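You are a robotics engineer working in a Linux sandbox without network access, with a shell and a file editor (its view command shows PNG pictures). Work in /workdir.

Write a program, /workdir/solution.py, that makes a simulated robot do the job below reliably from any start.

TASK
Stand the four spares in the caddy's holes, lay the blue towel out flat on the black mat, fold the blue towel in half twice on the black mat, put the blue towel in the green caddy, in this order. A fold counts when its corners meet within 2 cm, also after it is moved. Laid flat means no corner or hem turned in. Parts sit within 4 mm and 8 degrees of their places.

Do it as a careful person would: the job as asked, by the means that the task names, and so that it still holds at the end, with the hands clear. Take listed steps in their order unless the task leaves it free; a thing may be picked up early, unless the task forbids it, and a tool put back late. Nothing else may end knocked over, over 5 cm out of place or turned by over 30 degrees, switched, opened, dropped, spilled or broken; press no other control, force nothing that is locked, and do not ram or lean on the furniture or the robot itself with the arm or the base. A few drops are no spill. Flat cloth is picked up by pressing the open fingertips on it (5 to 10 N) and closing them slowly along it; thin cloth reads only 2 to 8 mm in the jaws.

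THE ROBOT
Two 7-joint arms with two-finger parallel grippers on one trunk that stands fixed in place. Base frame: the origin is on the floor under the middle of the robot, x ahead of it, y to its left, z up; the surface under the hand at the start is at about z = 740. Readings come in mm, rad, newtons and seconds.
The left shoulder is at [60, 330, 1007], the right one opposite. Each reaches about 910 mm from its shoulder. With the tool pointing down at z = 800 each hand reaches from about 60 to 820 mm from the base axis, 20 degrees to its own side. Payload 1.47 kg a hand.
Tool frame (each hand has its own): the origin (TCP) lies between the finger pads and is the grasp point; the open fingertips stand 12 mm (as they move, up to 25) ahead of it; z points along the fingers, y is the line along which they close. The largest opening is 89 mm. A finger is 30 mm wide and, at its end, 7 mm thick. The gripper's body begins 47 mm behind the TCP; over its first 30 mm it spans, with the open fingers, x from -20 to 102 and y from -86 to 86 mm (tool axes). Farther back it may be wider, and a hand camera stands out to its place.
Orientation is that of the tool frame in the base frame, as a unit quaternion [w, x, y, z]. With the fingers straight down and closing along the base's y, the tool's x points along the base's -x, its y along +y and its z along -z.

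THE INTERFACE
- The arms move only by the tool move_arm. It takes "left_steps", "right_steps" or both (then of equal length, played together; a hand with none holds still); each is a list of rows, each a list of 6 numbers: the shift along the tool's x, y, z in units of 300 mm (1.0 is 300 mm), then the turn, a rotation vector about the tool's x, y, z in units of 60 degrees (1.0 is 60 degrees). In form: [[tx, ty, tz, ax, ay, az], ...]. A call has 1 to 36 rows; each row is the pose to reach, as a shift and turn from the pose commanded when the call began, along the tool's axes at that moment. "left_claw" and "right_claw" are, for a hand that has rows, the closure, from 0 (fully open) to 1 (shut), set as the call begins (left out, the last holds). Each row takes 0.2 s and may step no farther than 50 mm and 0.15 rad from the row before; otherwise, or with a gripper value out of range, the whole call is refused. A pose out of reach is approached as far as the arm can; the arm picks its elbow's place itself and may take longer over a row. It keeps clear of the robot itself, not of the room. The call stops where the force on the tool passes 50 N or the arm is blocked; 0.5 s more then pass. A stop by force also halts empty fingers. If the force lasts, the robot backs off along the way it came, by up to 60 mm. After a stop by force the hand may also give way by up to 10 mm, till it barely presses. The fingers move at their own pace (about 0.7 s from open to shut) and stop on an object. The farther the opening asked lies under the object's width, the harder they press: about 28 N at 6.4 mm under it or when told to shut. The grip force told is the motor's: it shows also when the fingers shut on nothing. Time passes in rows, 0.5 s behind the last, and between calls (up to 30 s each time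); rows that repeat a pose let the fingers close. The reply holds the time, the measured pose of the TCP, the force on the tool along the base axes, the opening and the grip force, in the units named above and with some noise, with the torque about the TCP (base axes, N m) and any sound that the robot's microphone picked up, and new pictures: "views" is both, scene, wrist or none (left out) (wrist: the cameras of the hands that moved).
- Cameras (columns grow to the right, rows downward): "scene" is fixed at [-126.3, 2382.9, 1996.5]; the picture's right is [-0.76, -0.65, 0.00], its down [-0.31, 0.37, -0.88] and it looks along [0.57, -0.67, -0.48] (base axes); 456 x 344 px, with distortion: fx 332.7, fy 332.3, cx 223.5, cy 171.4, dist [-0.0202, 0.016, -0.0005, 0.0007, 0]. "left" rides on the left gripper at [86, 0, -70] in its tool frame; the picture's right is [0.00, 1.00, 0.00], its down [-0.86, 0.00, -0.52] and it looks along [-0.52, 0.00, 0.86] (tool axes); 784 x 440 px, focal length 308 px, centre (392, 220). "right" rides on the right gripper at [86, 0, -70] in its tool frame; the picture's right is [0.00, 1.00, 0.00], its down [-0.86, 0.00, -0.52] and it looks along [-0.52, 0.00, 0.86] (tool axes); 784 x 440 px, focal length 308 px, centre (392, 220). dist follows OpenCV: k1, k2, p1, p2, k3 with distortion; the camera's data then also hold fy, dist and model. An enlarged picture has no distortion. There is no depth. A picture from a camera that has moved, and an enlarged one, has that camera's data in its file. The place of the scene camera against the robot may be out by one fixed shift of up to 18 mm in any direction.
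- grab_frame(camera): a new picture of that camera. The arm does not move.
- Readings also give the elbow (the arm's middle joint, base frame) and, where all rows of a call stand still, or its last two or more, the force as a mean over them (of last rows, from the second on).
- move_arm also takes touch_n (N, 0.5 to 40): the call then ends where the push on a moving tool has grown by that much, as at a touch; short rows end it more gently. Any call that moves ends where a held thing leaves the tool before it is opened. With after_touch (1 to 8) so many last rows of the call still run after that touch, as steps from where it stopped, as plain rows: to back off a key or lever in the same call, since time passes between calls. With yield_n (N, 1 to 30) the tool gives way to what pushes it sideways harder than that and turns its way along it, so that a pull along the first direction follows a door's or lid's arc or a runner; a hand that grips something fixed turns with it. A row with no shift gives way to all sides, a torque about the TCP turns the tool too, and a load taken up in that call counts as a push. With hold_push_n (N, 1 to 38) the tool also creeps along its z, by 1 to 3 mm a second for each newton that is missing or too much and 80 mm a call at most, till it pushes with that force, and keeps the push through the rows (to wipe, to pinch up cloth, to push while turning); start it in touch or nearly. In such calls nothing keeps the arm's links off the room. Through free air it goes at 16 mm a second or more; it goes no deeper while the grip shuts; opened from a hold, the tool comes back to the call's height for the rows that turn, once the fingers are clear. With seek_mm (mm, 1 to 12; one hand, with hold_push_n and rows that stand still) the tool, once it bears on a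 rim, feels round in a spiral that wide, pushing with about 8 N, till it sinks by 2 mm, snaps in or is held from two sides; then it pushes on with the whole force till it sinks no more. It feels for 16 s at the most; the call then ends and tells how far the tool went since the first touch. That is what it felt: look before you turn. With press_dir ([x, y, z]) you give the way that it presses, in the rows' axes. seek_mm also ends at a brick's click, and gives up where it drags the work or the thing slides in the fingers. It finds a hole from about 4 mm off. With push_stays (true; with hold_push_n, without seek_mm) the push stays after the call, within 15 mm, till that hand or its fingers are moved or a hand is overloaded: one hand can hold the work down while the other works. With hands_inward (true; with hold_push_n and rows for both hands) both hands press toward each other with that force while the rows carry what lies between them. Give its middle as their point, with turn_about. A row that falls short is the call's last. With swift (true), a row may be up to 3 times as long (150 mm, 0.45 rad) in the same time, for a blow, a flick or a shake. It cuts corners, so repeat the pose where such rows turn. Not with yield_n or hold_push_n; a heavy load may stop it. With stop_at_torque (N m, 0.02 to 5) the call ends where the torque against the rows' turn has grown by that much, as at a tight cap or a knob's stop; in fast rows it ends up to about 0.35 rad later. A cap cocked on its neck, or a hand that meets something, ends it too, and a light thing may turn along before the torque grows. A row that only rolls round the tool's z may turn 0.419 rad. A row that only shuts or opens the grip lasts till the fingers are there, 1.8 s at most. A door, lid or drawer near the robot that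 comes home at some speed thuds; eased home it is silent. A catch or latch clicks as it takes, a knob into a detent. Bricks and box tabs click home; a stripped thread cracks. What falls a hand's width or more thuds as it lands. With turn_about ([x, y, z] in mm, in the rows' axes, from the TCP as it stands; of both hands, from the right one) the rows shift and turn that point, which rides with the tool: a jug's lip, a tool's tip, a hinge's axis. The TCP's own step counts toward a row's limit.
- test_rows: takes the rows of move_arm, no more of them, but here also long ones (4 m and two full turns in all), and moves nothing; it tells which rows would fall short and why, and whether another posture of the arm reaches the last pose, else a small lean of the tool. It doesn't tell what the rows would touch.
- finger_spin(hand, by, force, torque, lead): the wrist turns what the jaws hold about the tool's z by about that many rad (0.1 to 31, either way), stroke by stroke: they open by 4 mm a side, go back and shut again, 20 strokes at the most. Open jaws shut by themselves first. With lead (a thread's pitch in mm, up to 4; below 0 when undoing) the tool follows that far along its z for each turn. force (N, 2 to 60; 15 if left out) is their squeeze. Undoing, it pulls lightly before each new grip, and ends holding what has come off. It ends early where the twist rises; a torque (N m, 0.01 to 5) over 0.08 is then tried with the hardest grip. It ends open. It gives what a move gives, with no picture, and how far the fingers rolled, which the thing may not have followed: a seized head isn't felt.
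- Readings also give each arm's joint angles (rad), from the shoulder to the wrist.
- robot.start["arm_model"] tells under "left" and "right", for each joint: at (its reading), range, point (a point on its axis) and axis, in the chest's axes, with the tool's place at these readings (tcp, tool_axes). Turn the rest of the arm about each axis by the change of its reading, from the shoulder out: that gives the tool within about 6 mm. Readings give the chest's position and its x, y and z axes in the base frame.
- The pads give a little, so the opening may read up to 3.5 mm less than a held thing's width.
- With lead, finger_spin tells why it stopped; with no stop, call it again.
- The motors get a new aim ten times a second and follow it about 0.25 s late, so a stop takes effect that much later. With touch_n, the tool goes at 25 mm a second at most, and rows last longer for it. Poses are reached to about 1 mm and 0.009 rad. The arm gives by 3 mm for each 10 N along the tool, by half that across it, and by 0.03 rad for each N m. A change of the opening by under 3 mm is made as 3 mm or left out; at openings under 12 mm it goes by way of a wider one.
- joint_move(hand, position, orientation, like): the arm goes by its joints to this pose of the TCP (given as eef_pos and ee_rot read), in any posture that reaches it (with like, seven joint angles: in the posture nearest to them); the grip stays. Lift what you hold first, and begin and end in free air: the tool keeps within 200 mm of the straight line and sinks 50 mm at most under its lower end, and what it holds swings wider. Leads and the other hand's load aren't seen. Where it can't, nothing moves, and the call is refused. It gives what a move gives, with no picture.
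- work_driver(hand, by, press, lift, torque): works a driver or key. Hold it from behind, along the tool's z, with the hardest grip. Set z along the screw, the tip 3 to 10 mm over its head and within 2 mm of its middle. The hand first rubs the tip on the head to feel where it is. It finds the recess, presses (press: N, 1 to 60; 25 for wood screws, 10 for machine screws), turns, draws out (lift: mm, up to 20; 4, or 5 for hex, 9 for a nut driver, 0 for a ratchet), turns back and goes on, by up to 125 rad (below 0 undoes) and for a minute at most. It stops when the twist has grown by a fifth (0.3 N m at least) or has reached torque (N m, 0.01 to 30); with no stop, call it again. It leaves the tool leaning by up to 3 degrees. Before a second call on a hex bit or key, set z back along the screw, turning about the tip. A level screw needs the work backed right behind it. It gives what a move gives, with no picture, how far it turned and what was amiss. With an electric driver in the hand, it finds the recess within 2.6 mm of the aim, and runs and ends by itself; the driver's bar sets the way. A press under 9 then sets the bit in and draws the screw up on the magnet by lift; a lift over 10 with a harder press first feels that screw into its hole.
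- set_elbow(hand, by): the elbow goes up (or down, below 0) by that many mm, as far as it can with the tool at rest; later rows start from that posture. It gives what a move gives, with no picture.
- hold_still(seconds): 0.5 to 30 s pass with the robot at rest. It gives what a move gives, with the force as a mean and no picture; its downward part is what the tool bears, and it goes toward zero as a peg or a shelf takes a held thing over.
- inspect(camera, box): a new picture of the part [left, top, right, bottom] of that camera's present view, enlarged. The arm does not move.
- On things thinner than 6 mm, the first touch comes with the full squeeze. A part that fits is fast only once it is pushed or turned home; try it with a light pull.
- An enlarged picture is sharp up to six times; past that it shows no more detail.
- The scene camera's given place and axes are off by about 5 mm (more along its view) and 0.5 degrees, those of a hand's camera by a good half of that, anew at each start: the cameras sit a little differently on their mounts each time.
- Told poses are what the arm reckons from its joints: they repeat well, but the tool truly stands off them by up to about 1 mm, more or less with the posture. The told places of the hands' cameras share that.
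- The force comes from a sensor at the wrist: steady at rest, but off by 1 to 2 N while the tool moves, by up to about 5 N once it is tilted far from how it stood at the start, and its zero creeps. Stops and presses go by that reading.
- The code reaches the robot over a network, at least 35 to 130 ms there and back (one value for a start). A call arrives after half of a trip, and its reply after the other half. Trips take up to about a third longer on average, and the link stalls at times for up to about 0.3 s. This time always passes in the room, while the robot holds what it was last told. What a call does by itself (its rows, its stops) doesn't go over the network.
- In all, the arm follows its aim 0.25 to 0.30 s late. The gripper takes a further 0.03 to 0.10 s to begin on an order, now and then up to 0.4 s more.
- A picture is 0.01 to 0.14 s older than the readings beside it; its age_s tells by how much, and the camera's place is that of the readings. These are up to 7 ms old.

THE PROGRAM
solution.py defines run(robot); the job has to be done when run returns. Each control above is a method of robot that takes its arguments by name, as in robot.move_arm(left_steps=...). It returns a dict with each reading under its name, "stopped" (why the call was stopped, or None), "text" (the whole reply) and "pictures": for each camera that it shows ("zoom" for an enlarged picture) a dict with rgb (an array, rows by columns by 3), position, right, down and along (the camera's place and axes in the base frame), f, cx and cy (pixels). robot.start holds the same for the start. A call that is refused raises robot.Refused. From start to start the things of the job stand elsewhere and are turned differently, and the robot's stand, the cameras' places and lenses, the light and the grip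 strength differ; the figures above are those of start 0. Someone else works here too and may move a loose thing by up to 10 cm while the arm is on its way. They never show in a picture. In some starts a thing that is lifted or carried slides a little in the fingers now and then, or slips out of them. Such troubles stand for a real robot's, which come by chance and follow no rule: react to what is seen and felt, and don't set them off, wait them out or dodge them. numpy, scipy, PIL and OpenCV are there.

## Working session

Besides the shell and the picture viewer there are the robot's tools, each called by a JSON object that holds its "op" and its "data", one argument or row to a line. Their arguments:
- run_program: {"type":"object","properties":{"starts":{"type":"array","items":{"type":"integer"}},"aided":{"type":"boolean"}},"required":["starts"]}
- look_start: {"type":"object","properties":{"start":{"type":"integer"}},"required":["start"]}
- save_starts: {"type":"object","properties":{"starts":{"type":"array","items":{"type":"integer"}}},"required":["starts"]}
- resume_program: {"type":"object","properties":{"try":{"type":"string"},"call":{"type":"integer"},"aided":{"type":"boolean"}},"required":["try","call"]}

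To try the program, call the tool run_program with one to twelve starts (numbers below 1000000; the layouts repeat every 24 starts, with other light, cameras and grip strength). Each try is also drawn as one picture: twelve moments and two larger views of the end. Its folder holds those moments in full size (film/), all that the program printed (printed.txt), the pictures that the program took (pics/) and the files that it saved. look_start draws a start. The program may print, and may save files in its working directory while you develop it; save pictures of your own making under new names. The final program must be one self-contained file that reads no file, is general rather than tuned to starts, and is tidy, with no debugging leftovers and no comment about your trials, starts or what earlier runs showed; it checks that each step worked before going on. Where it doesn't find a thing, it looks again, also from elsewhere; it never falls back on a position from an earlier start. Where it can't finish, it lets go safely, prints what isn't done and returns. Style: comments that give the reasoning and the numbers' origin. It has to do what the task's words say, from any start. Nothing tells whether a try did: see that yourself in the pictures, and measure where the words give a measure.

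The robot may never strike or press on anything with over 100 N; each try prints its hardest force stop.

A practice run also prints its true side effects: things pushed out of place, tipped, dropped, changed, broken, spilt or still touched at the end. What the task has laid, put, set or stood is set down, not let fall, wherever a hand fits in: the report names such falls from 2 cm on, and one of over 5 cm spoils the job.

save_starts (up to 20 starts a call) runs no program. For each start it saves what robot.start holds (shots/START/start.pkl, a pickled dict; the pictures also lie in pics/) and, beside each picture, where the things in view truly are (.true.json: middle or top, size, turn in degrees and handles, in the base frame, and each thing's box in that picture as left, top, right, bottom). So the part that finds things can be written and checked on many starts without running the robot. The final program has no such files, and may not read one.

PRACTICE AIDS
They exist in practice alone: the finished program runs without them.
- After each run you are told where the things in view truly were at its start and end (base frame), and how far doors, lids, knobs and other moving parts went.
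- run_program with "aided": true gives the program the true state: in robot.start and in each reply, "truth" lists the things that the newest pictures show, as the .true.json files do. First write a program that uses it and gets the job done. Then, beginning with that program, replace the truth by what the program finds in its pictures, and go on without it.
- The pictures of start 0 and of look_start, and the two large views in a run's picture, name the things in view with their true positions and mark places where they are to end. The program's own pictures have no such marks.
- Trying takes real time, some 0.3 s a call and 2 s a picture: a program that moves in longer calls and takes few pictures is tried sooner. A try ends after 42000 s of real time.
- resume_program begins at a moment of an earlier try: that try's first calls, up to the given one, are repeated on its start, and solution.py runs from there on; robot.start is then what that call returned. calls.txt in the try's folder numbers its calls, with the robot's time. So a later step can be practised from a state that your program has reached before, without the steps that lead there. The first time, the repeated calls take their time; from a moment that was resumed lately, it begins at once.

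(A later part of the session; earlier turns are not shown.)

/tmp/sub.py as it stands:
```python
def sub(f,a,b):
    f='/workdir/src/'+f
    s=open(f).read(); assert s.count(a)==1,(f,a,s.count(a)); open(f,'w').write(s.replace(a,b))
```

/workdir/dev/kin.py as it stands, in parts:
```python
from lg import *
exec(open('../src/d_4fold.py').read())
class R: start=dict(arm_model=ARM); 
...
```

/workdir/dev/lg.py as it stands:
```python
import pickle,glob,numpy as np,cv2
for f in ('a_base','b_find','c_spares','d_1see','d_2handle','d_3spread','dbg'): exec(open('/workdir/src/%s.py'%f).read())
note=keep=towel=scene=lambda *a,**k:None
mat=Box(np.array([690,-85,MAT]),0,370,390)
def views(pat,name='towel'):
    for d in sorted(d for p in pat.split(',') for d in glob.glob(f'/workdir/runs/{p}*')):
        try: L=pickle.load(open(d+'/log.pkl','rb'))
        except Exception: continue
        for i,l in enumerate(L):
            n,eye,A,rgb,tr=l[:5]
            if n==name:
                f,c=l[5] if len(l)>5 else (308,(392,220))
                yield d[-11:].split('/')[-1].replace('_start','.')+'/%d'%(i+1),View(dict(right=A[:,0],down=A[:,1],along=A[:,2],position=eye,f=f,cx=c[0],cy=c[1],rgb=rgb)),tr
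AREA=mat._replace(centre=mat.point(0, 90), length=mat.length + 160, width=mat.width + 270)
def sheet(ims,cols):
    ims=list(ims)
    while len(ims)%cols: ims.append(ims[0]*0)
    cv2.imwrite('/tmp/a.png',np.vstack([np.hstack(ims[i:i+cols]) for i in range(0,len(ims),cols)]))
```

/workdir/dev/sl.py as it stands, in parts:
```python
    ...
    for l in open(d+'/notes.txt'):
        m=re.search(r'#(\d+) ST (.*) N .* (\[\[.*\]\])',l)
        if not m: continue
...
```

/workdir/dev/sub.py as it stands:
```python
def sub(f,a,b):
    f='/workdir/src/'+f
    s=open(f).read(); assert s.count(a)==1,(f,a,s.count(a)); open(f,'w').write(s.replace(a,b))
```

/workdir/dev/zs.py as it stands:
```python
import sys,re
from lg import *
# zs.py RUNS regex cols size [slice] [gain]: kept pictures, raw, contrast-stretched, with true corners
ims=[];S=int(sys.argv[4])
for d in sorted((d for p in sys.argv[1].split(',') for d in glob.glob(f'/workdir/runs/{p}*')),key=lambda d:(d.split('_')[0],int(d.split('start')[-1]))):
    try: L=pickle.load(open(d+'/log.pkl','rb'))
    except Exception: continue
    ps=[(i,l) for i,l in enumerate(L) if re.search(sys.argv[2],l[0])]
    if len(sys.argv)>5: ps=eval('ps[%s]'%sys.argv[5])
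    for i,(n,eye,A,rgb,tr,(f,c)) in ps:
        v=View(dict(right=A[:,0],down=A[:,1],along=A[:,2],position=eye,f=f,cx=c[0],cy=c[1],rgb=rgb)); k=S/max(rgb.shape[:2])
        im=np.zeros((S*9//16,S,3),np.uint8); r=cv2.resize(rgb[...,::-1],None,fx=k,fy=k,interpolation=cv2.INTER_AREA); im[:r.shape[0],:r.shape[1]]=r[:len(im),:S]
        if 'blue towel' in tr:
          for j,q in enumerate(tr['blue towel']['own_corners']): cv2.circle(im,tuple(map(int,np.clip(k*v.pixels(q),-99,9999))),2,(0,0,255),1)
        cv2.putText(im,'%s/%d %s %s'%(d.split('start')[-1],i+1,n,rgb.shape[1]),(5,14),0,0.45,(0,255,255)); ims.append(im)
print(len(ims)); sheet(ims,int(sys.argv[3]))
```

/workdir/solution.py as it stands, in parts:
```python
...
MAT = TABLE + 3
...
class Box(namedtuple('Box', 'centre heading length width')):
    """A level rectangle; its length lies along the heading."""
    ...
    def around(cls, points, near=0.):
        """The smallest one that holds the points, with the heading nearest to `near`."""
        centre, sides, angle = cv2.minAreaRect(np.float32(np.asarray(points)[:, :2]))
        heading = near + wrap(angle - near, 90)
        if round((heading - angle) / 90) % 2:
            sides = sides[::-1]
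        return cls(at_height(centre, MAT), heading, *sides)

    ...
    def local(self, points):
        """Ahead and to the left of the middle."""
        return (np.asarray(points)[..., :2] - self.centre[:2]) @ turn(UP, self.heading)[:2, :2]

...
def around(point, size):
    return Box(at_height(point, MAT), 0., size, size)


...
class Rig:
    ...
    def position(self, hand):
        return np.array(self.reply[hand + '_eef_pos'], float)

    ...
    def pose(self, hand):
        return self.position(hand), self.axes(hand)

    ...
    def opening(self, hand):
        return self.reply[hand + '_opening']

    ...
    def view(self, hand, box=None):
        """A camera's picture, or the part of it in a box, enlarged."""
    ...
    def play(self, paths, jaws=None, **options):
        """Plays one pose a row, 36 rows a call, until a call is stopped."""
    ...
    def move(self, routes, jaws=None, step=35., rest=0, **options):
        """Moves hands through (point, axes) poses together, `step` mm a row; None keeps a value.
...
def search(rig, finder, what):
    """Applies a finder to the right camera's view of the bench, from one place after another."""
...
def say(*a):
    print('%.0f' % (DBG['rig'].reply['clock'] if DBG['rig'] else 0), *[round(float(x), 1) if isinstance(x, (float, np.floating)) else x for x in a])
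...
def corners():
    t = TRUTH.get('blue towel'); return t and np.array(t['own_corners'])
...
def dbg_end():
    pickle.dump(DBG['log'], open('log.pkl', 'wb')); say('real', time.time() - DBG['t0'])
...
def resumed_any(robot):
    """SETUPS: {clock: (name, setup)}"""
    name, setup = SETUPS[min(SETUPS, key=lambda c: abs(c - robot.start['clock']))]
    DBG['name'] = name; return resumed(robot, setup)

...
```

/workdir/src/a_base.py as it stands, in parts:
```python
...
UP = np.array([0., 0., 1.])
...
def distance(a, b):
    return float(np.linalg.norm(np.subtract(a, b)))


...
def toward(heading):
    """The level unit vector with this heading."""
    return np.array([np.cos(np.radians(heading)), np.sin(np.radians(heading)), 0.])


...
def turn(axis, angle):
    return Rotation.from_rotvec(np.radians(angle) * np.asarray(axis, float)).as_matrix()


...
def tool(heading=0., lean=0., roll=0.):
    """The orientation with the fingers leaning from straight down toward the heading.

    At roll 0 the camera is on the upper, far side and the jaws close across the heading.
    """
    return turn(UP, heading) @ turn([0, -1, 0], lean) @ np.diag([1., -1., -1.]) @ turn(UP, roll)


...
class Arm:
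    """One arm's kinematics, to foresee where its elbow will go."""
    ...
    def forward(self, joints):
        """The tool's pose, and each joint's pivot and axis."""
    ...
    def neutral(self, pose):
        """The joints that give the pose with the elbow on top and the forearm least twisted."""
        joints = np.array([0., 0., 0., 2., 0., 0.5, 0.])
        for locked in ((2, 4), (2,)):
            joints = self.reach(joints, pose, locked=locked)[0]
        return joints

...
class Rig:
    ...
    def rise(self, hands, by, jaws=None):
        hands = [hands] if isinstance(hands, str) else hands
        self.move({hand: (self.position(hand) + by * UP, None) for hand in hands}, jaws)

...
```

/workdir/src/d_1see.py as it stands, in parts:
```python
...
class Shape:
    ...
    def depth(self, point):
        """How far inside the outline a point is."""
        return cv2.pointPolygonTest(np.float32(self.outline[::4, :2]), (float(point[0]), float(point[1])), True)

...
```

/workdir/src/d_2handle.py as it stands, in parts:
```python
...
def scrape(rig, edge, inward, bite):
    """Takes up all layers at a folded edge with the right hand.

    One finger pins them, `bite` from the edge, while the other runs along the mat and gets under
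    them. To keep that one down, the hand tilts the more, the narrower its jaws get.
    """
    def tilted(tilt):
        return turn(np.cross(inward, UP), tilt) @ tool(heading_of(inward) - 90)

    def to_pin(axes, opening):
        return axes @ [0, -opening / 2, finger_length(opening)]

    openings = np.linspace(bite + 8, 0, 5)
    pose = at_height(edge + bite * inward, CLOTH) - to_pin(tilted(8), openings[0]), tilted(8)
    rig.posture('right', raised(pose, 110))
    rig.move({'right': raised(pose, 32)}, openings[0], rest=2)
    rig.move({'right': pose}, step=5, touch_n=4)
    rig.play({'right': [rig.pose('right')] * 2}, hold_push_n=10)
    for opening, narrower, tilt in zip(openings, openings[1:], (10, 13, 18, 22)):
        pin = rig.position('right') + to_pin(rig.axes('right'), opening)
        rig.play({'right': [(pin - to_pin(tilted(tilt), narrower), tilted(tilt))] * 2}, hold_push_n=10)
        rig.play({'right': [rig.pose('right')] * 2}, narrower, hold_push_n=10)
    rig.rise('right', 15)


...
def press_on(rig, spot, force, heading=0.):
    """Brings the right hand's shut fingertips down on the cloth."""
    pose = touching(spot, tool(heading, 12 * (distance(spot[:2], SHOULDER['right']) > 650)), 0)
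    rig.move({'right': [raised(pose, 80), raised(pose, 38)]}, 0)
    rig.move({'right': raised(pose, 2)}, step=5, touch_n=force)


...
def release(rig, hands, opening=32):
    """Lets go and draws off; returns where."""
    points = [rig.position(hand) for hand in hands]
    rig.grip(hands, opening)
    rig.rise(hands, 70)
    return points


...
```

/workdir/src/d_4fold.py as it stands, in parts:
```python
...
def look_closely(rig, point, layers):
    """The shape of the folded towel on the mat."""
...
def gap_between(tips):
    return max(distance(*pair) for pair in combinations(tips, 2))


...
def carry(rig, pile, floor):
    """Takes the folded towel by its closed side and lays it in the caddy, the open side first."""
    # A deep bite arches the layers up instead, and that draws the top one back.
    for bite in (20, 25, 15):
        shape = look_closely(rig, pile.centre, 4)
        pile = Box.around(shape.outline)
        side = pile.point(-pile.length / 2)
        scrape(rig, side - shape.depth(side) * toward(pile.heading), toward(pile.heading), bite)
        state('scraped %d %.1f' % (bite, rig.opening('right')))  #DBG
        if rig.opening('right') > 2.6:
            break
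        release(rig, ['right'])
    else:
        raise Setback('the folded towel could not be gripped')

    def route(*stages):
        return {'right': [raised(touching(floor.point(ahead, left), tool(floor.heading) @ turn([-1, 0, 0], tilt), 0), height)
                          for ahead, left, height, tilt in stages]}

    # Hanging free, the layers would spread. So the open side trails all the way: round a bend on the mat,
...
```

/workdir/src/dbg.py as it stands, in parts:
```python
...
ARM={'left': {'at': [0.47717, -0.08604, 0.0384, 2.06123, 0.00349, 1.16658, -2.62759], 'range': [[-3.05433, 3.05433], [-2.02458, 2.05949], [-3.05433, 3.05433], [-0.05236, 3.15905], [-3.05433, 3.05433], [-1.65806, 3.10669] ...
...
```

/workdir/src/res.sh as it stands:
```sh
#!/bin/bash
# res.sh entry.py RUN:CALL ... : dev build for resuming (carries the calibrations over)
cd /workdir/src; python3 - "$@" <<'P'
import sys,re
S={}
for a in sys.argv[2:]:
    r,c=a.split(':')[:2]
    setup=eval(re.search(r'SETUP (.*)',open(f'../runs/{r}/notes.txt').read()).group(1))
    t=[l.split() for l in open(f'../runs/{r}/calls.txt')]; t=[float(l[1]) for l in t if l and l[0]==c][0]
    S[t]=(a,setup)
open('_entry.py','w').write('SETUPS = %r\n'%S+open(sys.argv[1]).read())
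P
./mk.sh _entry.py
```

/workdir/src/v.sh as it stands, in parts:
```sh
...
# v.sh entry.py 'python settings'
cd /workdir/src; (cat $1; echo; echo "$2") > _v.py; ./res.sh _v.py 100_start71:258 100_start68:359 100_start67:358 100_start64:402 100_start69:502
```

View /tmp/a.png

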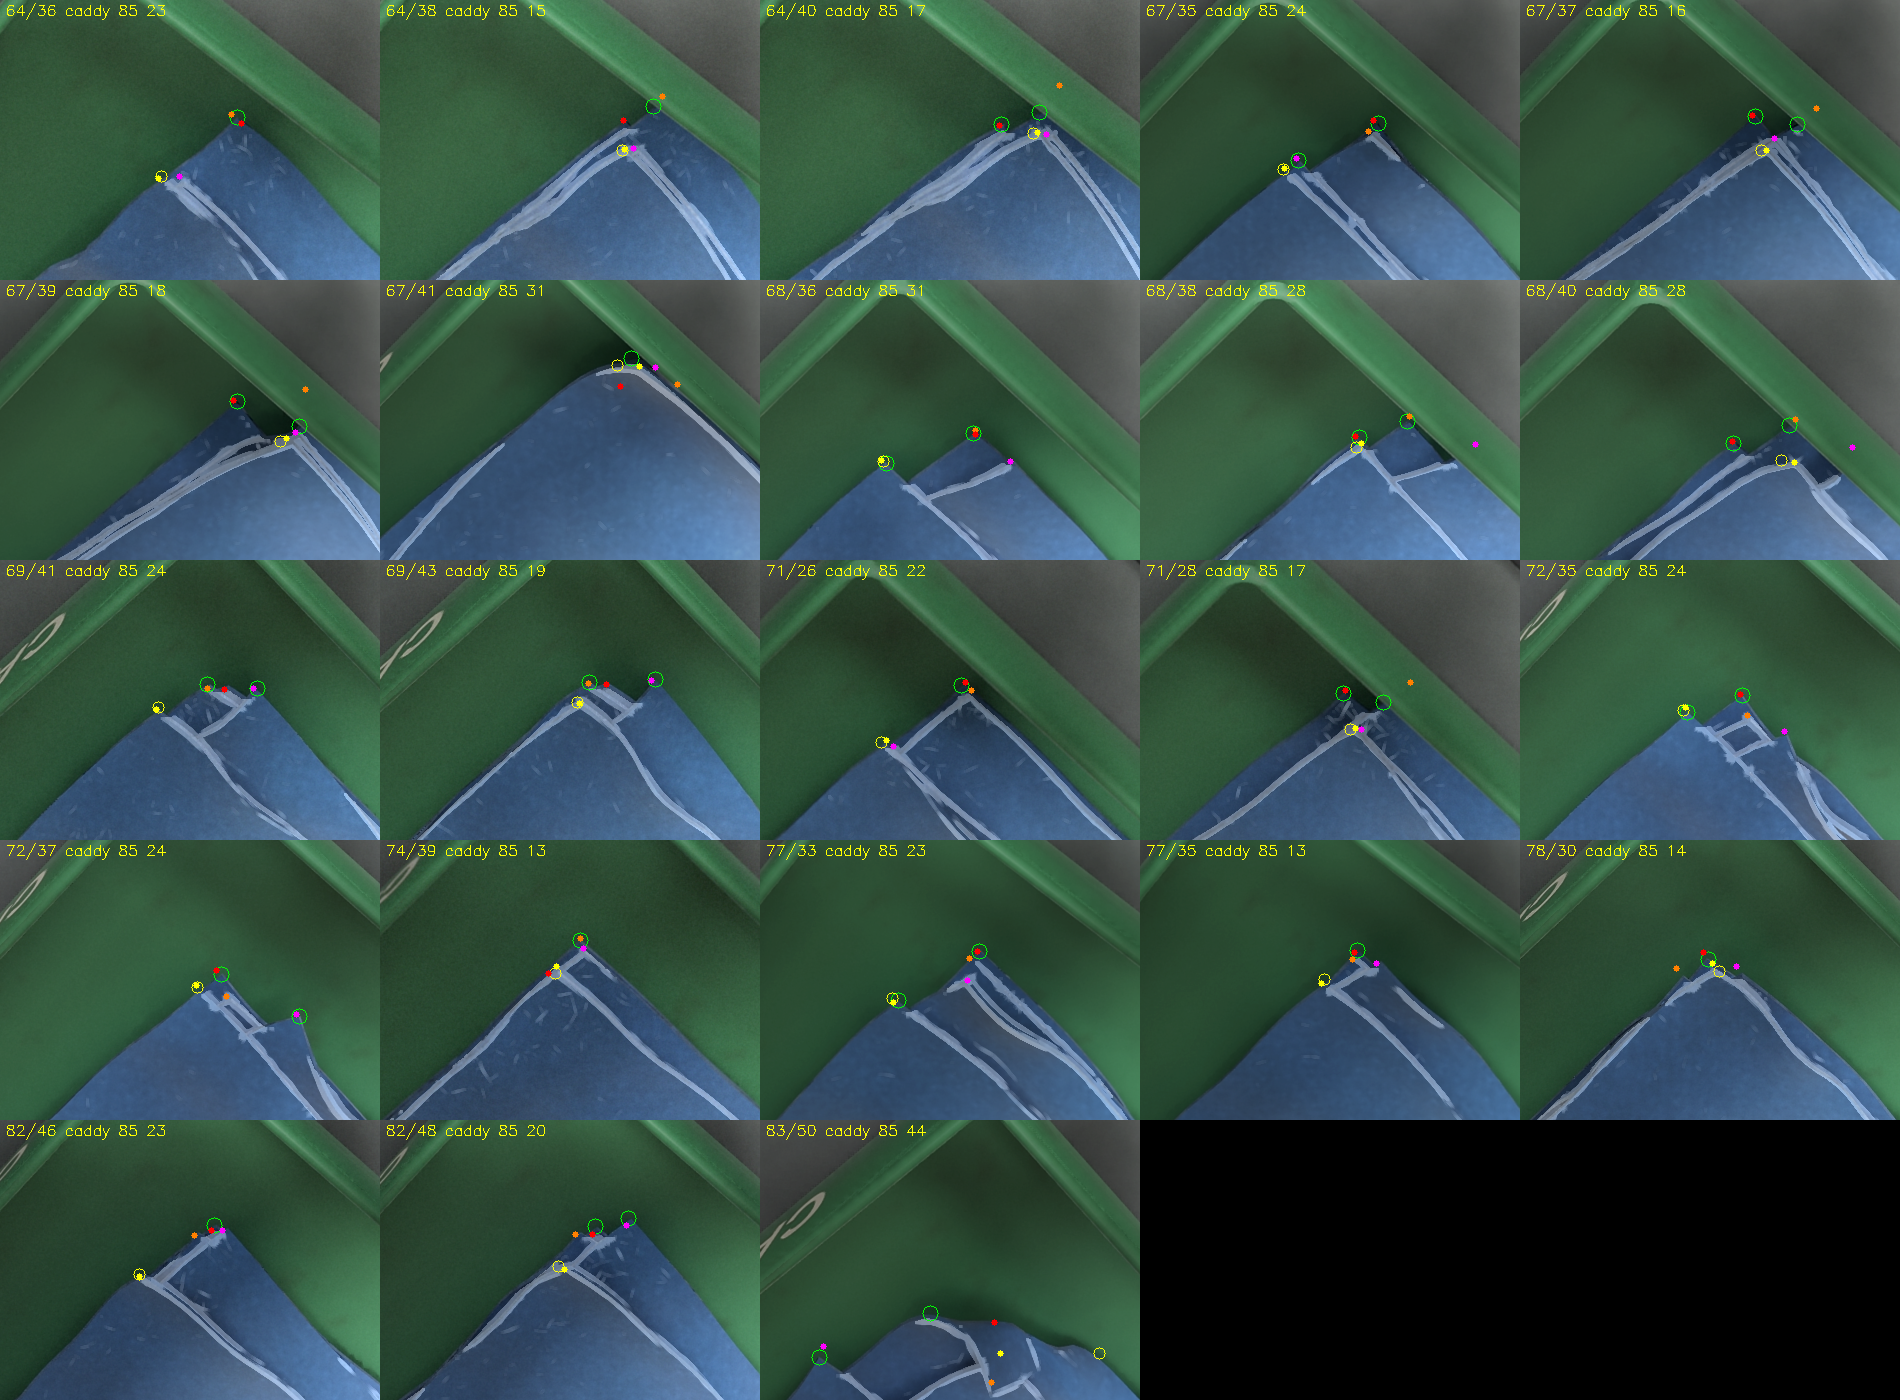

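```bash
cd /workdir/src; cat x4.py x5.py; cd ../dev;  python3 zs.py 103,104 '^(down|\(|shut|pulled|flat|after)' 4 440; cd ../runs;  for d in 0[5-9]*; do grep -l -e 'def scoop' -e 'def scrape[0-9]' $d/solution.py >/dev/null && echo $d $(grep -h -e '^ARGS' -e '^FLATTEN' -e '^def scoop' -e '^def scrape[0-9]' $d/solution.py) $(grep -v real $d/printed.txt | head -2| cut -c1-150); done
```

```text
def observer(rig, point):
    R = tool(-90, 66, 0)
    p, _ = looking(at_height(point, MAT + 165) + [0, 360, 0], R); note('obs', p)
    rig.posture('left', (p + [0, 0, 100], tool(-70, 10, 0)))
    rig.move({'left': (p, R)}, WIDE, rest=1)

def scrape2(rig, edge, inward, bite, drift, tilt, name, force=6):
    o0 = bite + 8
    axes = turn(np.cross(inward, UP), tilt) @ tool(heading_of(inward) - 90)
    pose = touching(edge + (bite - o0 / 2) * inward, axes, o0)
    rig.move({'right': [raised(pose, 90), raised(pose, 35)]}, o0, rest=2)
    rig.move({'right': raised(pose, 3)}, step=5, touch_n=force - 2)
    def press(opening, shift):
        rig.play({'right': [(rig.position('right') + shift * inward, rig.axes('right'))] * 2}, opening, hold_push_n=force)
    def see(tag): zoom_at(rig, 'left', edge + [20, 0, 12], 34, name + ' ' + tag); note(name, tag, rig.position('right'), rig.opening('right'), rig.reply['right_ft_force'], rig.reply['right_ft_torque'])
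    press(None, 0); see('down')
    if drift: press(None, drift)
    o = o0
    for n in np.linspace(o0, 0, 5)[1:]:
        press(None, (o - n) / 2); press(n, 0); o = n; see('%d' % n)
    rig.rise('right', 15); see('up %.1f' % rig.opening('right')); say(name, rig.opening('right')); gaps(name)
    rig.move({'right': (rig.position('right') - 12 * UP, None)})
    rig.move({'right': (rig.position('right') - 20 * inward, None)}, 45, rest=2)
    rig.rise('right', 70)

def run(robot):
    rig, bench = resumed_any(robot)
    try:
        pile = look_closely(rig, np.array([645., -80]), 4)
        observer(rig, pile.point(-pile.length / 2))
        rig.posture('right', (pile.point(-60, 0, MAT + 150), tool(-90)))
        for left, bite, drift, tilt in ((55, 20, 0, 8), (-55, 24, 7, 6), (0, 31, 0, 4)):
            scrape2(rig, pile.point(-pile.length / 2, left), toward(pile.heading), bite, drift, tilt, 'b%d d%d' % (bite, drift))
    except Setback as e: say('SETBACK', e)
    finally: say(DBG.get('gaps')); dbg_end()

def brush(rig, edge, inward, see, tilt=15, opening=50, path=((4, 0), (9, 10), (18, 20), (30, 26), (33, 10))):
    axes = turn(np.cross(inward, UP), tilt) @ tool(heading_of(inward) - 90)
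    out = -np.sign(axes[:, 1] @ inward)
    def pose(ahead, up, o=opening):
        return at_height(edge + ahead * inward, z0 + up) - axes @ [0, out * o / 2, finger_length(o)], axes
    z0 = MAT + 7 * np.sin(np.radians(tilt))
    rig.move({'right': [pose(-10, 90), pose(-10, 20)]}, opening, rest=2)
    rig.move({'right': pose(-10, -3)}, step=2, touch_n=2)
    dz = rig.position('right')[2] - pose(0, 0)[0][2]; z0 += dz + 1.5; note('dz', dz, rig.reply['right_ft_force'])
    rig.move({'right': pose(-9, 0)}); see('down')
    for p in path:
        rig.move({'right': pose(*p)}, step=3); see(str(p))
    for o in (35, 20, 0):
        rig.move({'right': pose(*path[-1], o)}, o, rest=2)
    see('shut %.1f' % rig.opening('right'))

def run(robot):
    rig, bench = resumed_any(robot)
    try:
        pile = Box.around(look_closely(rig, np.array([645., -80]), 4).outline)
        side = pile.point(-pile.length / 2); inward = toward(pile.heading)
        observer(rig, side)
        rig.posture('right', (pile.point(-60, 0, MAT + 150), tool(-90)))
        def see(tag): zoom_at(rig, 'left', side + [20, 0, 16], 44, tag); gaps(tag)
        brush(rig, side, inward, see)
        rig.move({'right': (at_height(rig.position('right') - 45 * inward, MAT + 44), tool(pile.heading - 90))}, step=10); see('pulled')
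        say(rig.opening('right'), (corners() - corners().mean(0)).round().tolist())
    except Setback as e: say('SETBACK', e)
    finally: say(DBG.get('gaps')); dbg_end()
16
099_start55 def scrape2(rig, edge, inward, bite, drift, tilt, name, force=6): 496 b20 d0 4.5 522 b24 d7 6.7
```

View /tmp/a.png

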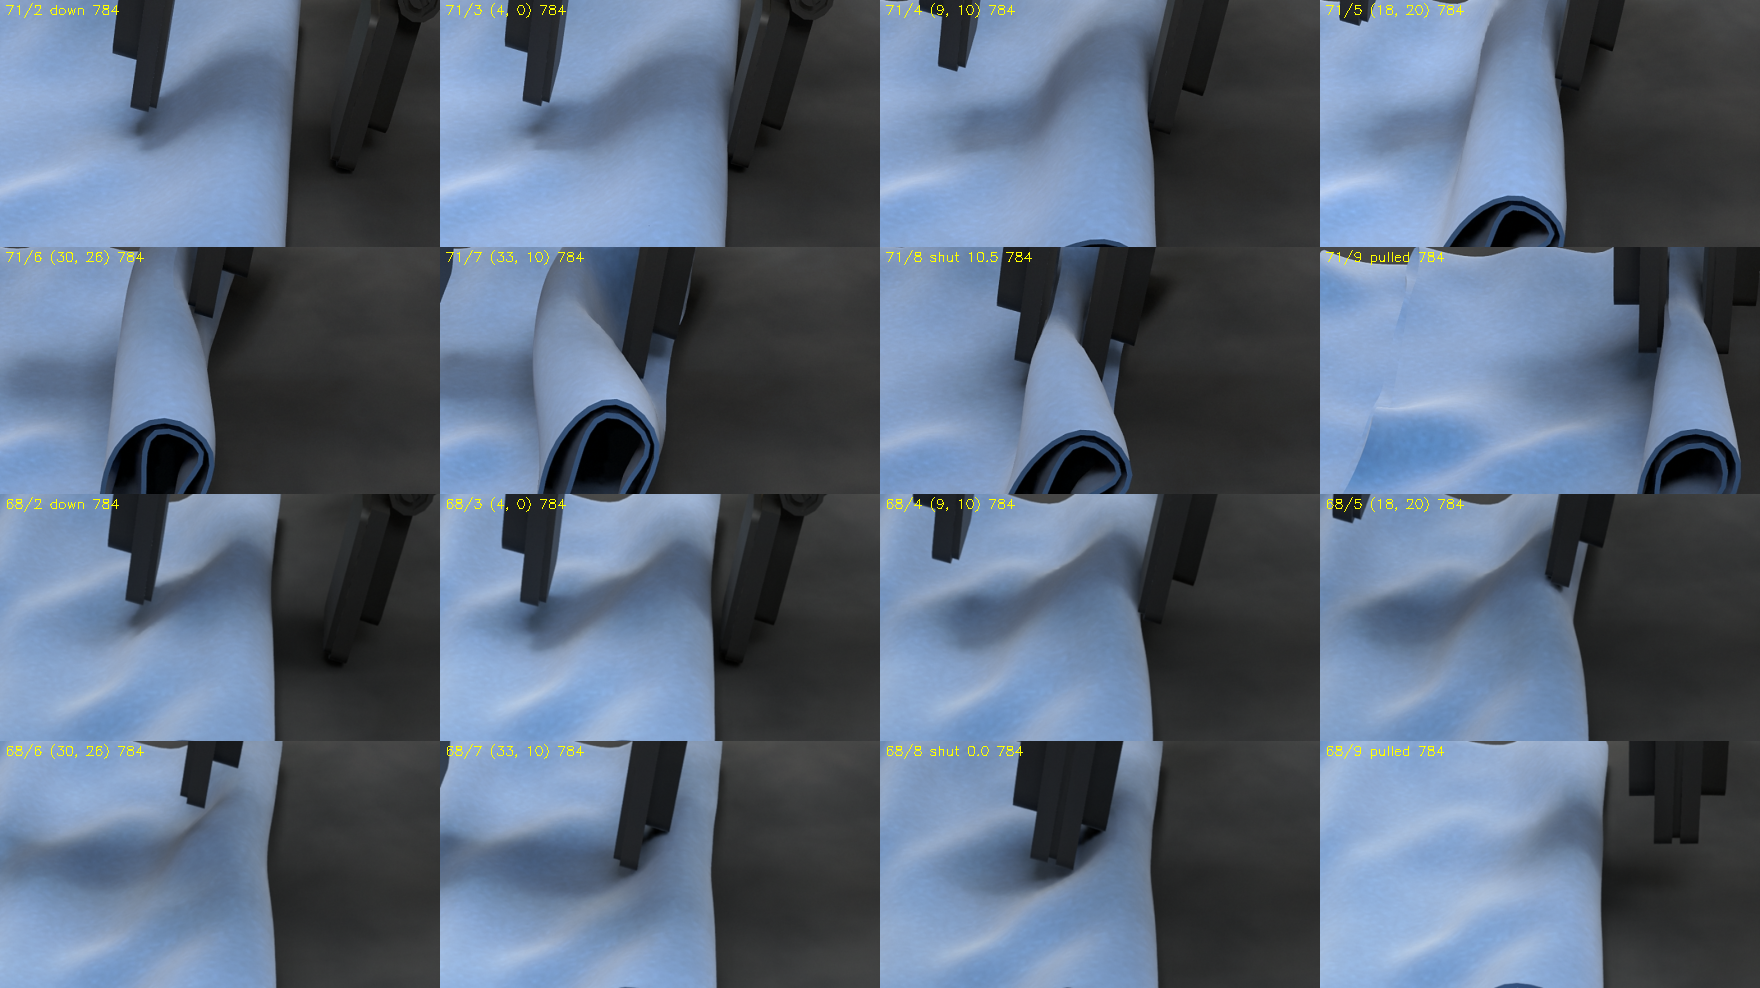

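```bash
cd /workdir; grep -h -o "'1[0-9]*_start[0-9]*:[0-9]*'" runs/10[5-7]*/solution.py | sort -u; for s in 72 77 82; do grep -h " floor " runs/108_start$s/notes.txt | cut -c1-160; done
cd src; python3 - <<'E'
exec(open('/workdir/dev/sub.py').read())
sub('d_2handle.py','''    rig.play({'right': [rig.pose('right')] * 2}, hold_push_n=10)
    for opening''','''    if DBG.get('drift'):
        rig.play({'right': [rig.pose('right')] * 2}, hold_push_n=DBG.get('dforce', 3))
        rig.move({'right': (rig.position('right') + DBG['drift'] * inward, None)}, step=4, hold_push_n=DBG.get('dforce', 3))
    rig.play({'right': [rig.pose('right')] * 2}, hold_push_n=10)
    if DBG.get('see'): DBG['see']('down')  #DBG
    for opening''')
E
cat > x8.py <<'E'

def run(robot):
    rig, bench = resumed_any(robot)
    DBG.update(ARGS)
    try:
        floor = Box(np.array([648., -405, MAT]), 0., 236, 178)
        pile = Box.around(look_closely(rig, np.array([645., -80]), 4).outline)
        c0 = corners(); order = ORDER[DBG['name'].split(':')[0][-2:]]; DBG['order'] = order
        carry(rig, pile, floor); rig.view('right')
        def rel(c, h): return [Box(c[order[3]], h, 0, 0).local(c[order[k]]).round().astype(int).tolist() + [int(c[order[k], 2] - c[order[3], 2])] for k in (2, 0, 1)]
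        say(ARGS, DBG.get('op'), 'T1 T2 B2', rel(c0, 0), '->', rel(corners(), 90), gap_between(corners()))
    except Setback as e: say('SETBACK', e)
    finally: dbg_end()
E
python3 - <<'E'
import re,numpy as np,pickle
O={}
for r in ('100_start71','100_start68','100_start69','108_start72','108_start77','108_start82'):
    t=open(f'/workdir/runs/{r}/notes.txt').read()
    i=t.rfind(' ST flat'); c=eval(re.search(r'(\[\[.*\]\])',t[i:].split('\n')[0]).group(1))
    j=t.rfind('TOWEL',0,i); raw=eval(re.search(r'(\[\[.*\]\])',t[j:].split('\n')[0]).group(1))
    O[r[-2:]]=[raw.index(p) for p in c]
print(O); open('/workdir/src/x8.py','a').write('ORDER = %r\n'%O)
exec(open('/workdir/dev/sub.py').read())
sub('d_4fold.py','for bite in (20, 25, 15):',"for bite in DBG.get('bites', (20, 25, 15)):")
sub('d_4fold.py',"""(bite, rig.opening('right')))  #DBG""","""(bite, rig.opening('right'))); DBG.setdefault('op', []).append(rig.opening('right'))  #DBG""")
E
cat > ex.sh <<'E'
#!/bin/bash
# ex.sh file 'ARGS'
cd /workdir/src; (echo "ARGS = dict($2)"; cat $1) > _v.py; ./res.sh _v.py $(cat states.txt)
E
chmod +x ex.sh
```

```text
'100_start64:402'
'100_start67:358'
'100_start68:359'
'100_start69:502'
'100_start71:258'
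687 #383 floor Box(centre=array([ 644.2, -402.7,  743. ]), heading=-0.03745269775390625, length=236.4979248046875, width=187.803466796875)
700 #379 floor Box(centre=array([ 647.2, -403.4,  743. ]), heading=0.21748730540275574, length=238.11480712890625, width=188.13882446289062)
956 #523 floor Box(centre=array([ 648.5, -403.3,  743. ]), heading=-0.0839080810546875, length=237.98123168945312, width=188.39266967773438)
{'71': [1, 2, 0, 3], '68': [3, 0, 2, 1], '69': [3, 0, 2, 1], '72': [3, 0, 2, 1], '77': [2, 1, 3, 0], '82': [2, 1, 3, 0]}
```

```bash
cd /workdir/src; echo 100_start71:258 100_start68:359 108_start72:383 108_start77:379 108_start82:523 > states.txt; sed -i 's/0., 236, 178)/0., 237, 188)/; s/\[648., -405, MAT\]/[648., -403.5, MAT]/' x8.py; ./ex.sh x8.py 'drift=12, bites=(20,25,15)'
```

```text
(no output)
```

{"op": "resume_program", "data": {
  "try": "100_start71",
  "call": 258,
  "aided": true
}}

```text
start 71: the program ran to its end; ended at 501 s after 29 calls; force stops 0; side effects: none; picture: runs/112_start71/film.png
truly, at the start (base frame, mm): grease pot middle [605.0, -60.0, 770.0], turned -112.0 degrees; oil phial middle [683.0, -120.0, 785.0], turned -62.0 degrees; plug carton middle [679.0, -190.0, 780.0], turned -114.0 degrees; tube spanner middle [659.0, -234.0, 778.0], turned -102.0 degrees; blue towel middle [727.0, 218.0, 759.0], its own corners [[699.0, 221.0, 741.0], [672.0, 152.0, 765.0], [665.0, 182.0, 772.0], [830.0, 277.0, 741.0]], 23% lying open; black mat top [690.0, -85.0, 743.0], turned -90.0 degrees; green caddy top [648.0, -405.0, 744.0], turned -90.0 degrees; green caddy middle [675.0, -405.0, 757.0], turned -90.0 degrees
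truly, at the end (base frame, mm): grease pot middle [796.0, -341.0, 771.0], turned -122.0 degrees; oil phial middle [795.0, -390.0, 786.0], turned -72.0 degrees; blue towel middle [647.0, -412.0, 752.0], its own corners [[574.0, -338.0, 748.0], [571.0, -358.0, 754.0], [562.0, -371.0, 752.0], [574.0, -338.0, 746.0]], 24% lying open; black mat top [690.0, -85.0, 743.0], turned -90.0 degrees; green caddy top [648.0, -405.0, 744.0], turned -90.0 degrees; green caddy middle [675.0, -405.0, 757.0], turned -90.0 degrees
501 {'drift': 12, 'bites': (20, 25, 15)} [9.7] T1 T2 B2 [[-1, -2, 2], [-4, -5, 6], [-5, -5, 8]] -> [[0, 0, 2], [-20, 3, 8], [-33, 12, 6]] 35.6
501 real 139.1
```

{"op": "resume_program", "data": {
  "try": "108_start77",
  "call": 379,
  "aided": true
}}

```text
start 77: the program ran to its end; ended at 744 s after 29 calls; force stops 0; side effects: none; picture: runs/113_start77/film.png
truly, at the start (base frame, mm): grease pot middle [641.0, -32.0, 770.0], turned -106.0 degrees; oil phial middle [735.0, -223.0, 785.0], turned -78.0 degrees; plug carton middle [659.0, -211.0, 780.0], turned -124.0 degrees; tube spanner middle [610.0, -180.0, 778.0], turned -96.0 degrees; blue towel middle [727.0, 218.0, 759.0], its own corners [[699.0, 221.0, 741.0], [672.0, 152.0, 765.0], [665.0, 182.0, 772.0], [830.0, 277.0, 741.0]], 23% lying open; black mat top [690.0, -85.0, 743.0], turned -90.0 degrees; green caddy top [648.0, -405.0, 744.0], turned -90.0 degrees; green caddy middle [675.0, -405.0, 757.0], turned -90.0 degrees
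truly, at the end (base frame, mm): grease pot middle [795.0, -340.0, 771.0], turned -116.0 degrees; oil phial middle [796.0, -391.0, 786.0], turned -78.0 degrees; plug carton middle [795.0, -433.0, 781.0], turned -90.0 degrees; tube spanner middle [795.0, -475.0, 779.0], turned -126.0 degrees; blue towel middle [655.0, -415.0, 749.0], its own corners [[577.0, -346.0, 745.0], [573.0, -362.0, 754.0], [578.0, -348.0, 756.0], [579.0, -347.0, 747.0]], 26% lying open; black mat top [690.0, -85.0, 743.0], turned -90.0 degrees; green caddy top [648.0, -405.0, 744.0], turned -90.0 degrees; green caddy middle [675.0, -405.0, 757.0], turned -90.0 degrees
744 {'drift': 12, 'bites': (20, 25, 15)} [9.2] T1 T2 B2 [[-3, -2, 2], [9, -4, 5], [2, -3, 8]] -> [[-1, -2, 2], [-2, -1, 11], [-16, 4, 9]] 18.8
744 real 1468.1
```

```bash
cd /workdir/src; ./ex.sh x8.py 'drift=0, bites=(12,16,20)'
```

```text
(no output)
```

{"op": "resume_program", "data": {
  "try": "100_start71",
  "call": 258,
  "aided": true
}}

```text
start 71: the program ran to its end; ended at 498 s after 27 calls; force stops 0; side effects: none; picture: runs/114_start71/film.png
truly, at the start (base frame, mm): grease pot middle [605.0, -60.0, 770.0], turned -112.0 degrees; oil phial middle [683.0, -120.0, 785.0], turned -62.0 degrees; plug carton middle [679.0, -190.0, 780.0], turned -114.0 degrees; tube spanner middle [659.0, -234.0, 778.0], turned -102.0 degrees; blue towel middle [727.0, 218.0, 759.0], its own corners [[699.0, 221.0, 741.0], [672.0, 152.0, 765.0], [665.0, 182.0, 772.0], [830.0, 277.0, 741.0]], 23% lying open; black mat top [690.0, -85.0, 743.0], turned -90.0 degrees; green caddy top [648.0, -405.0, 744.0], turned -90.0 degrees; green caddy middle [675.0, -405.0, 757.0], turned -90.0 degrees
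truly, at the end (base frame, mm): grease pot middle [796.0, -341.0, 771.0], turned -122.0 degrees; oil phial middle [795.0, -390.0, 786.0], turned -72.0 degrees; blue towel middle [667.0, -410.0, 749.0], its own corners [[603.0, -324.0, 748.0], [609.0, -337.0, 756.0], [592.0, -348.0, 751.0], [603.0, -321.0, 746.0]], 28% lying open; black mat top [690.0, -85.0, 743.0], turned -90.0 degrees; green caddy top [648.0, -405.0, 744.0], turned -90.0 degrees; green caddy middle [675.0, -405.0, 757.0], turned -90.0 degrees
498 {'drift': 0, 'bites': (12, 16, 20)} [2.7] T1 T2 B2 [[-1, -2, 2], [-4, -5, 6], [-5, -5, 8]] -> [[-3, 0, 2], [-16, -6, 10], [-27, 11, 5]] 29.6
498 real 168.2
```

{"op": "resume_program", "data": {
  "try": "108_start77",
  "call": 379,
  "aided": true
}}

```text
start 77: the program ran to its end; ended at 741 s after 27 calls; force stops 0; side effects: none; picture: runs/115_start77/film.png
truly, at the start (base frame, mm): grease pot middle [641.0, -32.0, 770.0], turned -106.0 degrees; oil phial middle [735.0, -223.0, 785.0], turned -78.0 degrees; plug carton middle [659.0, -211.0, 780.0], turned -124.0 degrees; tube spanner middle [610.0, -180.0, 778.0], turned -96.0 degrees; blue towel middle [727.0, 218.0, 759.0], its own corners [[699.0, 221.0, 741.0], [672.0, 152.0, 765.0], [665.0, 182.0, 772.0], [830.0, 277.0, 741.0]], 23% lying open; black mat top [690.0, -85.0, 743.0], turned -90.0 degrees; green caddy top [648.0, -405.0, 744.0], turned -90.0 degrees; green caddy middle [675.0, -405.0, 757.0], turned -90.0 degrees
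truly, at the end (base frame, mm): grease pot middle [795.0, -340.0, 771.0], turned -116.0 degrees; oil phial middle [796.0, -391.0, 786.0], turned -78.0 degrees; blue towel middle [654.0, -414.0, 749.0], its own corners [[570.0, -352.0, 745.0], [572.0, -355.0, 754.0], [574.0, -349.0, 752.0], [572.0, -353.0, 747.0]], 25% lying open; black mat top [690.0, -85.0, 743.0], turned -90.0 degrees; green caddy top [648.0, -405.0, 744.0], turned -90.0 degrees; green caddy middle [675.0, -405.0, 757.0], turned -90.0 degrees
741 {'drift': 0, 'bites': (12, 16, 20)} [4.4] T1 T2 B2 [[-3, -2, 2], [9, -4, 5], [2, -3, 8]] -> [[-1, -2, 2], [3, -4, 7], [-3, -2, 9]] 9.7
741 real 139.4
```

```bash
cd /workdir/src; python3 - <<'E'
exec(open('/workdir/dev/sub.py').read())
sub('d_4fold.py',"""        if rig.opening('right') > 2.6:
            break
        release(rig, ['right'])""","""        if 3.2 < rig.opening('right') < 6.5 or bite == DBG['bites'][-1] and rig.opening('right') > 2.3:
            break
        rig.move({'right': (rig.position('right') - 10 * UP - 8 * toward(pile.heading), None)})
        release(rig, ['right'])""")
sub('d_4fold.py',"""        scrape(rig, side - shape.depth(side) * toward(pile.heading), toward(pile.heading), bite)""","""        side = side - shape.depth(side) * toward(pile.heading)
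        if DBG.get('flatten'):
            press_on(rig, side + 5 * toward(pile.heading), 20, pile.heading - 90); rig.rise('right', 50); side = side - 2 * toward(pile.heading)
        scrape(rig, side, toward(pile.heading), bite)""")
E
./ex.sh x8.py 'bites=(20,14,17)'
```

```text
(no output)
```

{"op": "resume_program", "data": {
  "try": "100_start71",
  "call": 258,
  "aided": true
}}

```text
start 71: the program ran to its end; ended at 499 s after 27 calls; force stops 0; side effects: none; picture: runs/116_start71/film.png
truly, at the start (base frame, mm): grease pot middle [605.0, -60.0, 770.0], turned -112.0 degrees; oil phial middle [683.0, -120.0, 785.0], turned -62.0 degrees; plug carton middle [679.0, -190.0, 780.0], turned -114.0 degrees; tube spanner middle [659.0, -234.0, 778.0], turned -102.0 degrees; blue towel middle [727.0, 218.0, 759.0], its own corners [[699.0, 221.0, 741.0], [672.0, 152.0, 765.0], [665.0, 182.0, 772.0], [830.0, 277.0, 741.0]], 23% lying open; black mat top [690.0, -85.0, 743.0], turned -90.0 degrees; green caddy top [648.0, -405.0, 744.0], turned -90.0 degrees; green caddy middle [675.0, -405.0, 757.0], turned -90.0 degrees
truly, at the end (base frame, mm): grease pot middle [796.0, -341.0, 771.0], turned -122.0 degrees; oil phial middle [795.0, -390.0, 786.0], turned -72.0 degrees; blue towel middle [652.0, -413.0, 748.0], its own corners [[575.0, -341.0, 747.0], [572.0, -359.0, 754.0], [567.0, -360.0, 755.0], [573.0, -340.0, 746.0]], 27% lying open; black mat top [690.0, -85.0, 743.0], turned -90.0 degrees; green caddy top [648.0, -405.0, 744.0], turned -90.0 degrees; green caddy middle [675.0, -405.0, 757.0], turned -90.0 degrees
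498 {'bites': (20, 14, 17)} [4.3] T1 T2 B2 [[-1, -2, 2], [-4, -5, 6], [-5, -5, 8]] -> [[-1, -2, 1], [-19, 1, 8], [-20, 6, 9]] 22.7
498 real 151.1
```

```bash
cd /workdir/src; ./ex.sh x8.py 'bites=(15,18,21), flatten=1'
```

```text
(no output)
```

{"op": "resume_program", "data": {
  "try": "100_start71",
  "call": 258,
  "aided": true
}}

```text
start 71: the program ran to its end; ended at 555 s after 73 calls; force stops 0; side effects: none; picture: runs/117_start71/film.png
truly, at the start (base frame, mm): grease pot middle [605.0, -60.0, 770.0], turned -112.0 degrees; oil phial middle [683.0, -120.0, 785.0], turned -62.0 degrees; plug carton middle [679.0, -190.0, 780.0], turned -114.0 degrees; tube spanner middle [659.0, -234.0, 778.0], turned -102.0 degrees; blue towel middle [727.0, 218.0, 759.0], its own corners [[699.0, 221.0, 741.0], [672.0, 152.0, 765.0], [665.0, 182.0, 772.0], [830.0, 277.0, 741.0]], 23% lying open; black mat top [690.0, -85.0, 743.0], turned -90.0 degrees; green caddy top [648.0, -405.0, 744.0], turned -90.0 degrees; green caddy middle [675.0, -405.0, 757.0], turned -90.0 degrees
truly, at the end (base frame, mm): grease pot middle [796.0, -341.0, 771.0], turned -122.0 degrees; oil phial middle [795.0, -390.0, 786.0], turned -72.0 degrees; blue towel middle [643.0, -71.0, 748.0], its own corners [[711.0, 10.0, 746.0], [706.0, 6.0, 756.0], [690.0, 14.0, 752.0], [712.0, 12.0, 745.0]], 27% lying open; black mat top [690.0, -85.0, 743.0], turned -90.0 degrees; green caddy top [648.0, -405.0, 744.0], turned -90.0 degrees; green caddy middle [675.0, -405.0, 757.0], turned -90.0 degrees
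554 SETBACK the folded towel could not be gripped
554 real 229.4
```

{"op": "resume_program", "data": {
  "try": "108_start77",
  "call": 379,
  "aided": true
}}

```text
start 77: the program ran to its end; ended at 805 s after 73 calls; force stops 0; side effects: none; picture: runs/118_start77/film.png
truly, at the start (base frame, mm): grease pot middle [641.0, -32.0, 770.0], turned -106.0 degrees; oil phial middle [735.0, -223.0, 785.0], turned -78.0 degrees; plug carton middle [659.0, -211.0, 780.0], turned -124.0 degrees; tube spanner middle [610.0, -180.0, 778.0], turned -96.0 degrees; blue towel middle [727.0, 218.0, 759.0], its own corners [[699.0, 221.0, 741.0], [672.0, 152.0, 765.0], [665.0, 182.0, 772.0], [830.0, 277.0, 741.0]], 23% lying open; black mat top [690.0, -85.0, 743.0], turned -90.0 degrees; green caddy top [648.0, -405.0, 744.0], turned -90.0 degrees; green caddy middle [675.0, -405.0, 757.0], turned -90.0 degrees
truly, at the end (base frame, mm): grease pot middle [795.0, -340.0, 771.0], turned -116.0 degrees; oil phial middle [796.0, -391.0, 786.0], turned -78.0 degrees; blue towel middle [657.0, -80.0, 749.0], its own corners [[718.0, 3.0, 744.0], [714.0, 1.0, 752.0], [727.0, 0.0, 749.0], [715.0, 1.0, 746.0]], 27% lying open; black mat top [690.0, -85.0, 743.0], turned -90.0 degrees; green caddy top [648.0, -405.0, 744.0], turned -90.0 degrees; green caddy middle [675.0, -405.0, 757.0], turned -90.0 degrees
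805 SETBACK the folded towel could not be gripped
805 real 237.3
```

```bash
cd /workdir; for r in 112 114 116 117 118; do grep -h " ST " runs/${r}_*/notes.txt | sed 's/N \[.*\] F \[[^]]*\]//' | cut -c1-130; echo; done
```

```text
484 #23 ST scraped 20 9.7  [[709, 7, 748], [707, 8, 749], [711, 10, 746], [712, 12, 744]]
489 #24 ST turned  [[574, 5, 753], [562, 1, 752], [587, 13, 747], [586, 15, 745]]
495 #25 ST on rim  [[558, -229, 754], [555, -241, 752], [557, -214, 747], [555, -214, 745]]
498 #26 ST laid  [[572, -358, 754], [566, -370, 753], [574, -338, 748], [573, -337, 746]]

481 #21 ST scraped 12 2.7  [[704, 1, 748], [704, 1, 750], [710, 10, 747], [712, 12, 745]]
486 #22 ST turned  [[601, 1, 757], [577, 3, 750], [603, 13, 746], [603, 15, 744]]
492 #23 ST on rim  [[602, -204, 753], [585, -217, 748], [593, -195, 746], [592, -194, 744]]
496 #24 ST laid  [[609, -337, 756], [593, -350, 751], [603, -324, 748], [603, -321, 746]]

481 #21 ST scraped 20 4.3  [[707, 7, 749], [706, 8, 751], [711, 10, 747], [712, 12, 746]]
486 #22 ST turned  [[548, 4, 751], [540, 6, 752], [559, 14, 747], [559, 16, 745]]
492 #23 ST on rim  [[563, -225, 751], [557, -227, 751], [565, -211, 747], [563, -210, 745]]
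496 #24 ST laid  [[572, -358, 753], [568, -359, 755], [575, -341, 747], [573, -340, 746]]

486 #24 ST scraped 15 1.9  [[708, 7, 750], [701, 11, 752], [711, 10, 747], [712, 12, 745]]
519 #47 ST scraped 18 1.9  [[707, 6, 753], [694, 13, 751], [711, 10, 747], [712, 12, 745]]
551 #70 ST scraped 21 1.9  [[707, 6, 754], [693, 15, 751], [711, 10, 747], [712, 12, 745]]

736 #24 ST scraped 15 2.4  [[729, -1, 749], [717, 2, 752], [716, 1, 746], [719, 3, 744]]
769 #47 ST scraped 18 2.0  [[728, 0, 749], [715, 1, 752], [716, 1, 746], [719, 3, 744]]
801 #70 ST scraped 21 2.0  [[727, 0, 749], [714, 1, 752], [715, 1, 746], [718, 3, 744]]
```

```bash
cd /workdir/dev; python3 - <<'E'
from lg import *
arm=Arm(ARM['right'],np.array(ARM['chest']))
for x,y in ((700,-80),(715,-80),(700,-130),(715,-130)):
  for lean in (0,10,20):
    o=[]
    for tilt in (8,15,22):
        axes=turn(np.cross([-1,0,0],UP),tilt)@tool(90,lean); p=np.array([x,y,MAT])-20*axes[:,2]
        j=arm.neutral((p,axes)); o.append('%d: miss %.0f j3 %.2f j5 %.2f j6 %.1f'%(tilt,distance(arm.forward(j)[0],p),j[3],j[5],j[6]))
    print(x,y,lean,o)
E
```

```text
700 -80 0 ['8: miss 0 j3 0.57 j5 1.42 j6 -1.2', '15: miss 23 j3 0.55 j5 1.51 j6 -1.2', '22: miss 44 j3 0.47 j5 1.63 j6 -1.3']
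700 -80 10 ['8: miss 0 j3 0.87 j5 1.23 j6 -1.3', '15: miss 12 j3 0.60 j5 1.45 j6 -1.3', '22: miss 35 j3 0.52 j5 1.58 j6 -1.3']
700 -80 20 ['8: miss 0 j3 1.01 j5 1.13 j6 -1.5', '15: miss 0 j3 0.52 j5 1.46 j6 -1.4', '22: miss 24 j3 0.57 j5 1.53 j6 -1.4']
715 -80 0 ['8: miss 10 j3 0.59 j5 1.39 j6 -1.2', '15: miss 33 j3 0.52 j5 1.52 j6 -1.2', '22: miss 49 j3 0.44 j5 1.61 j6 -1.3']
715 -80 10 ['8: miss 0 j3 0.62 j5 1.34 j6 -1.3', '15: miss 22 j3 0.57 j5 1.45 j6 -1.3', '22: miss 44 j3 0.48 j5 1.58 j6 -1.3']
715 -80 20 ['8: miss 0 j3 0.85 j5 1.21 j6 -1.5', '15: miss 12 j3 0.60 j5 1.41 j6 -1.4', '22: miss 35 j3 0.54 j5 1.53 j6 -1.4']
700 -130 0 ['8: miss 0 j3 0.88 j5 1.28 j6 -1.3', '15: miss 12 j3 0.60 j5 1.51 j6 -1.3', '22: miss 36 j3 0.52 j5 1.64 j6 -1.3']
700 -130 10 ['8: miss 0 j3 1.02 j5 1.18 j6 -1.4', '15: miss 1 j3 0.40 j5 1.57 j6 -1.4', '22: miss 27 j3 0.56 j5 1.59 j6 -1.4']
700 -130 20 ['8: miss 0 j3 1.10 j5 1.12 j6 -1.6', '15: miss 0 j3 0.75 j5 1.40 j6 -1.5', '22: miss 17 j3 0.62 j5 1.54 j6 -1.4']
715 -130 0 ['8: miss 0 j3 0.62 j5 1.40 j6 -1.3', '15: miss 23 j3 0.55 j5 1.52 j6 -1.3', '22: miss 45 j3 0.48 j5 1.63 j6 -1.3']
715 -130 10 ['8: miss 0 j3 0.85 j5 1.25 j6 -1.4', '15: miss 14 j3 0.61 j5 1.46 j6 -1.4', '22: miss 37 j3 0.53 j5 1.59 j6 -1.4']
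715 -130 20 ['8: miss 0 j3 0.96 j5 1.19 j6 -1.5', '15: miss 2 j3 0.40 j5 1.54 j6 -1.4', '22: miss 29 j3 0.58 j5 1.55 j6 -1.4']
```

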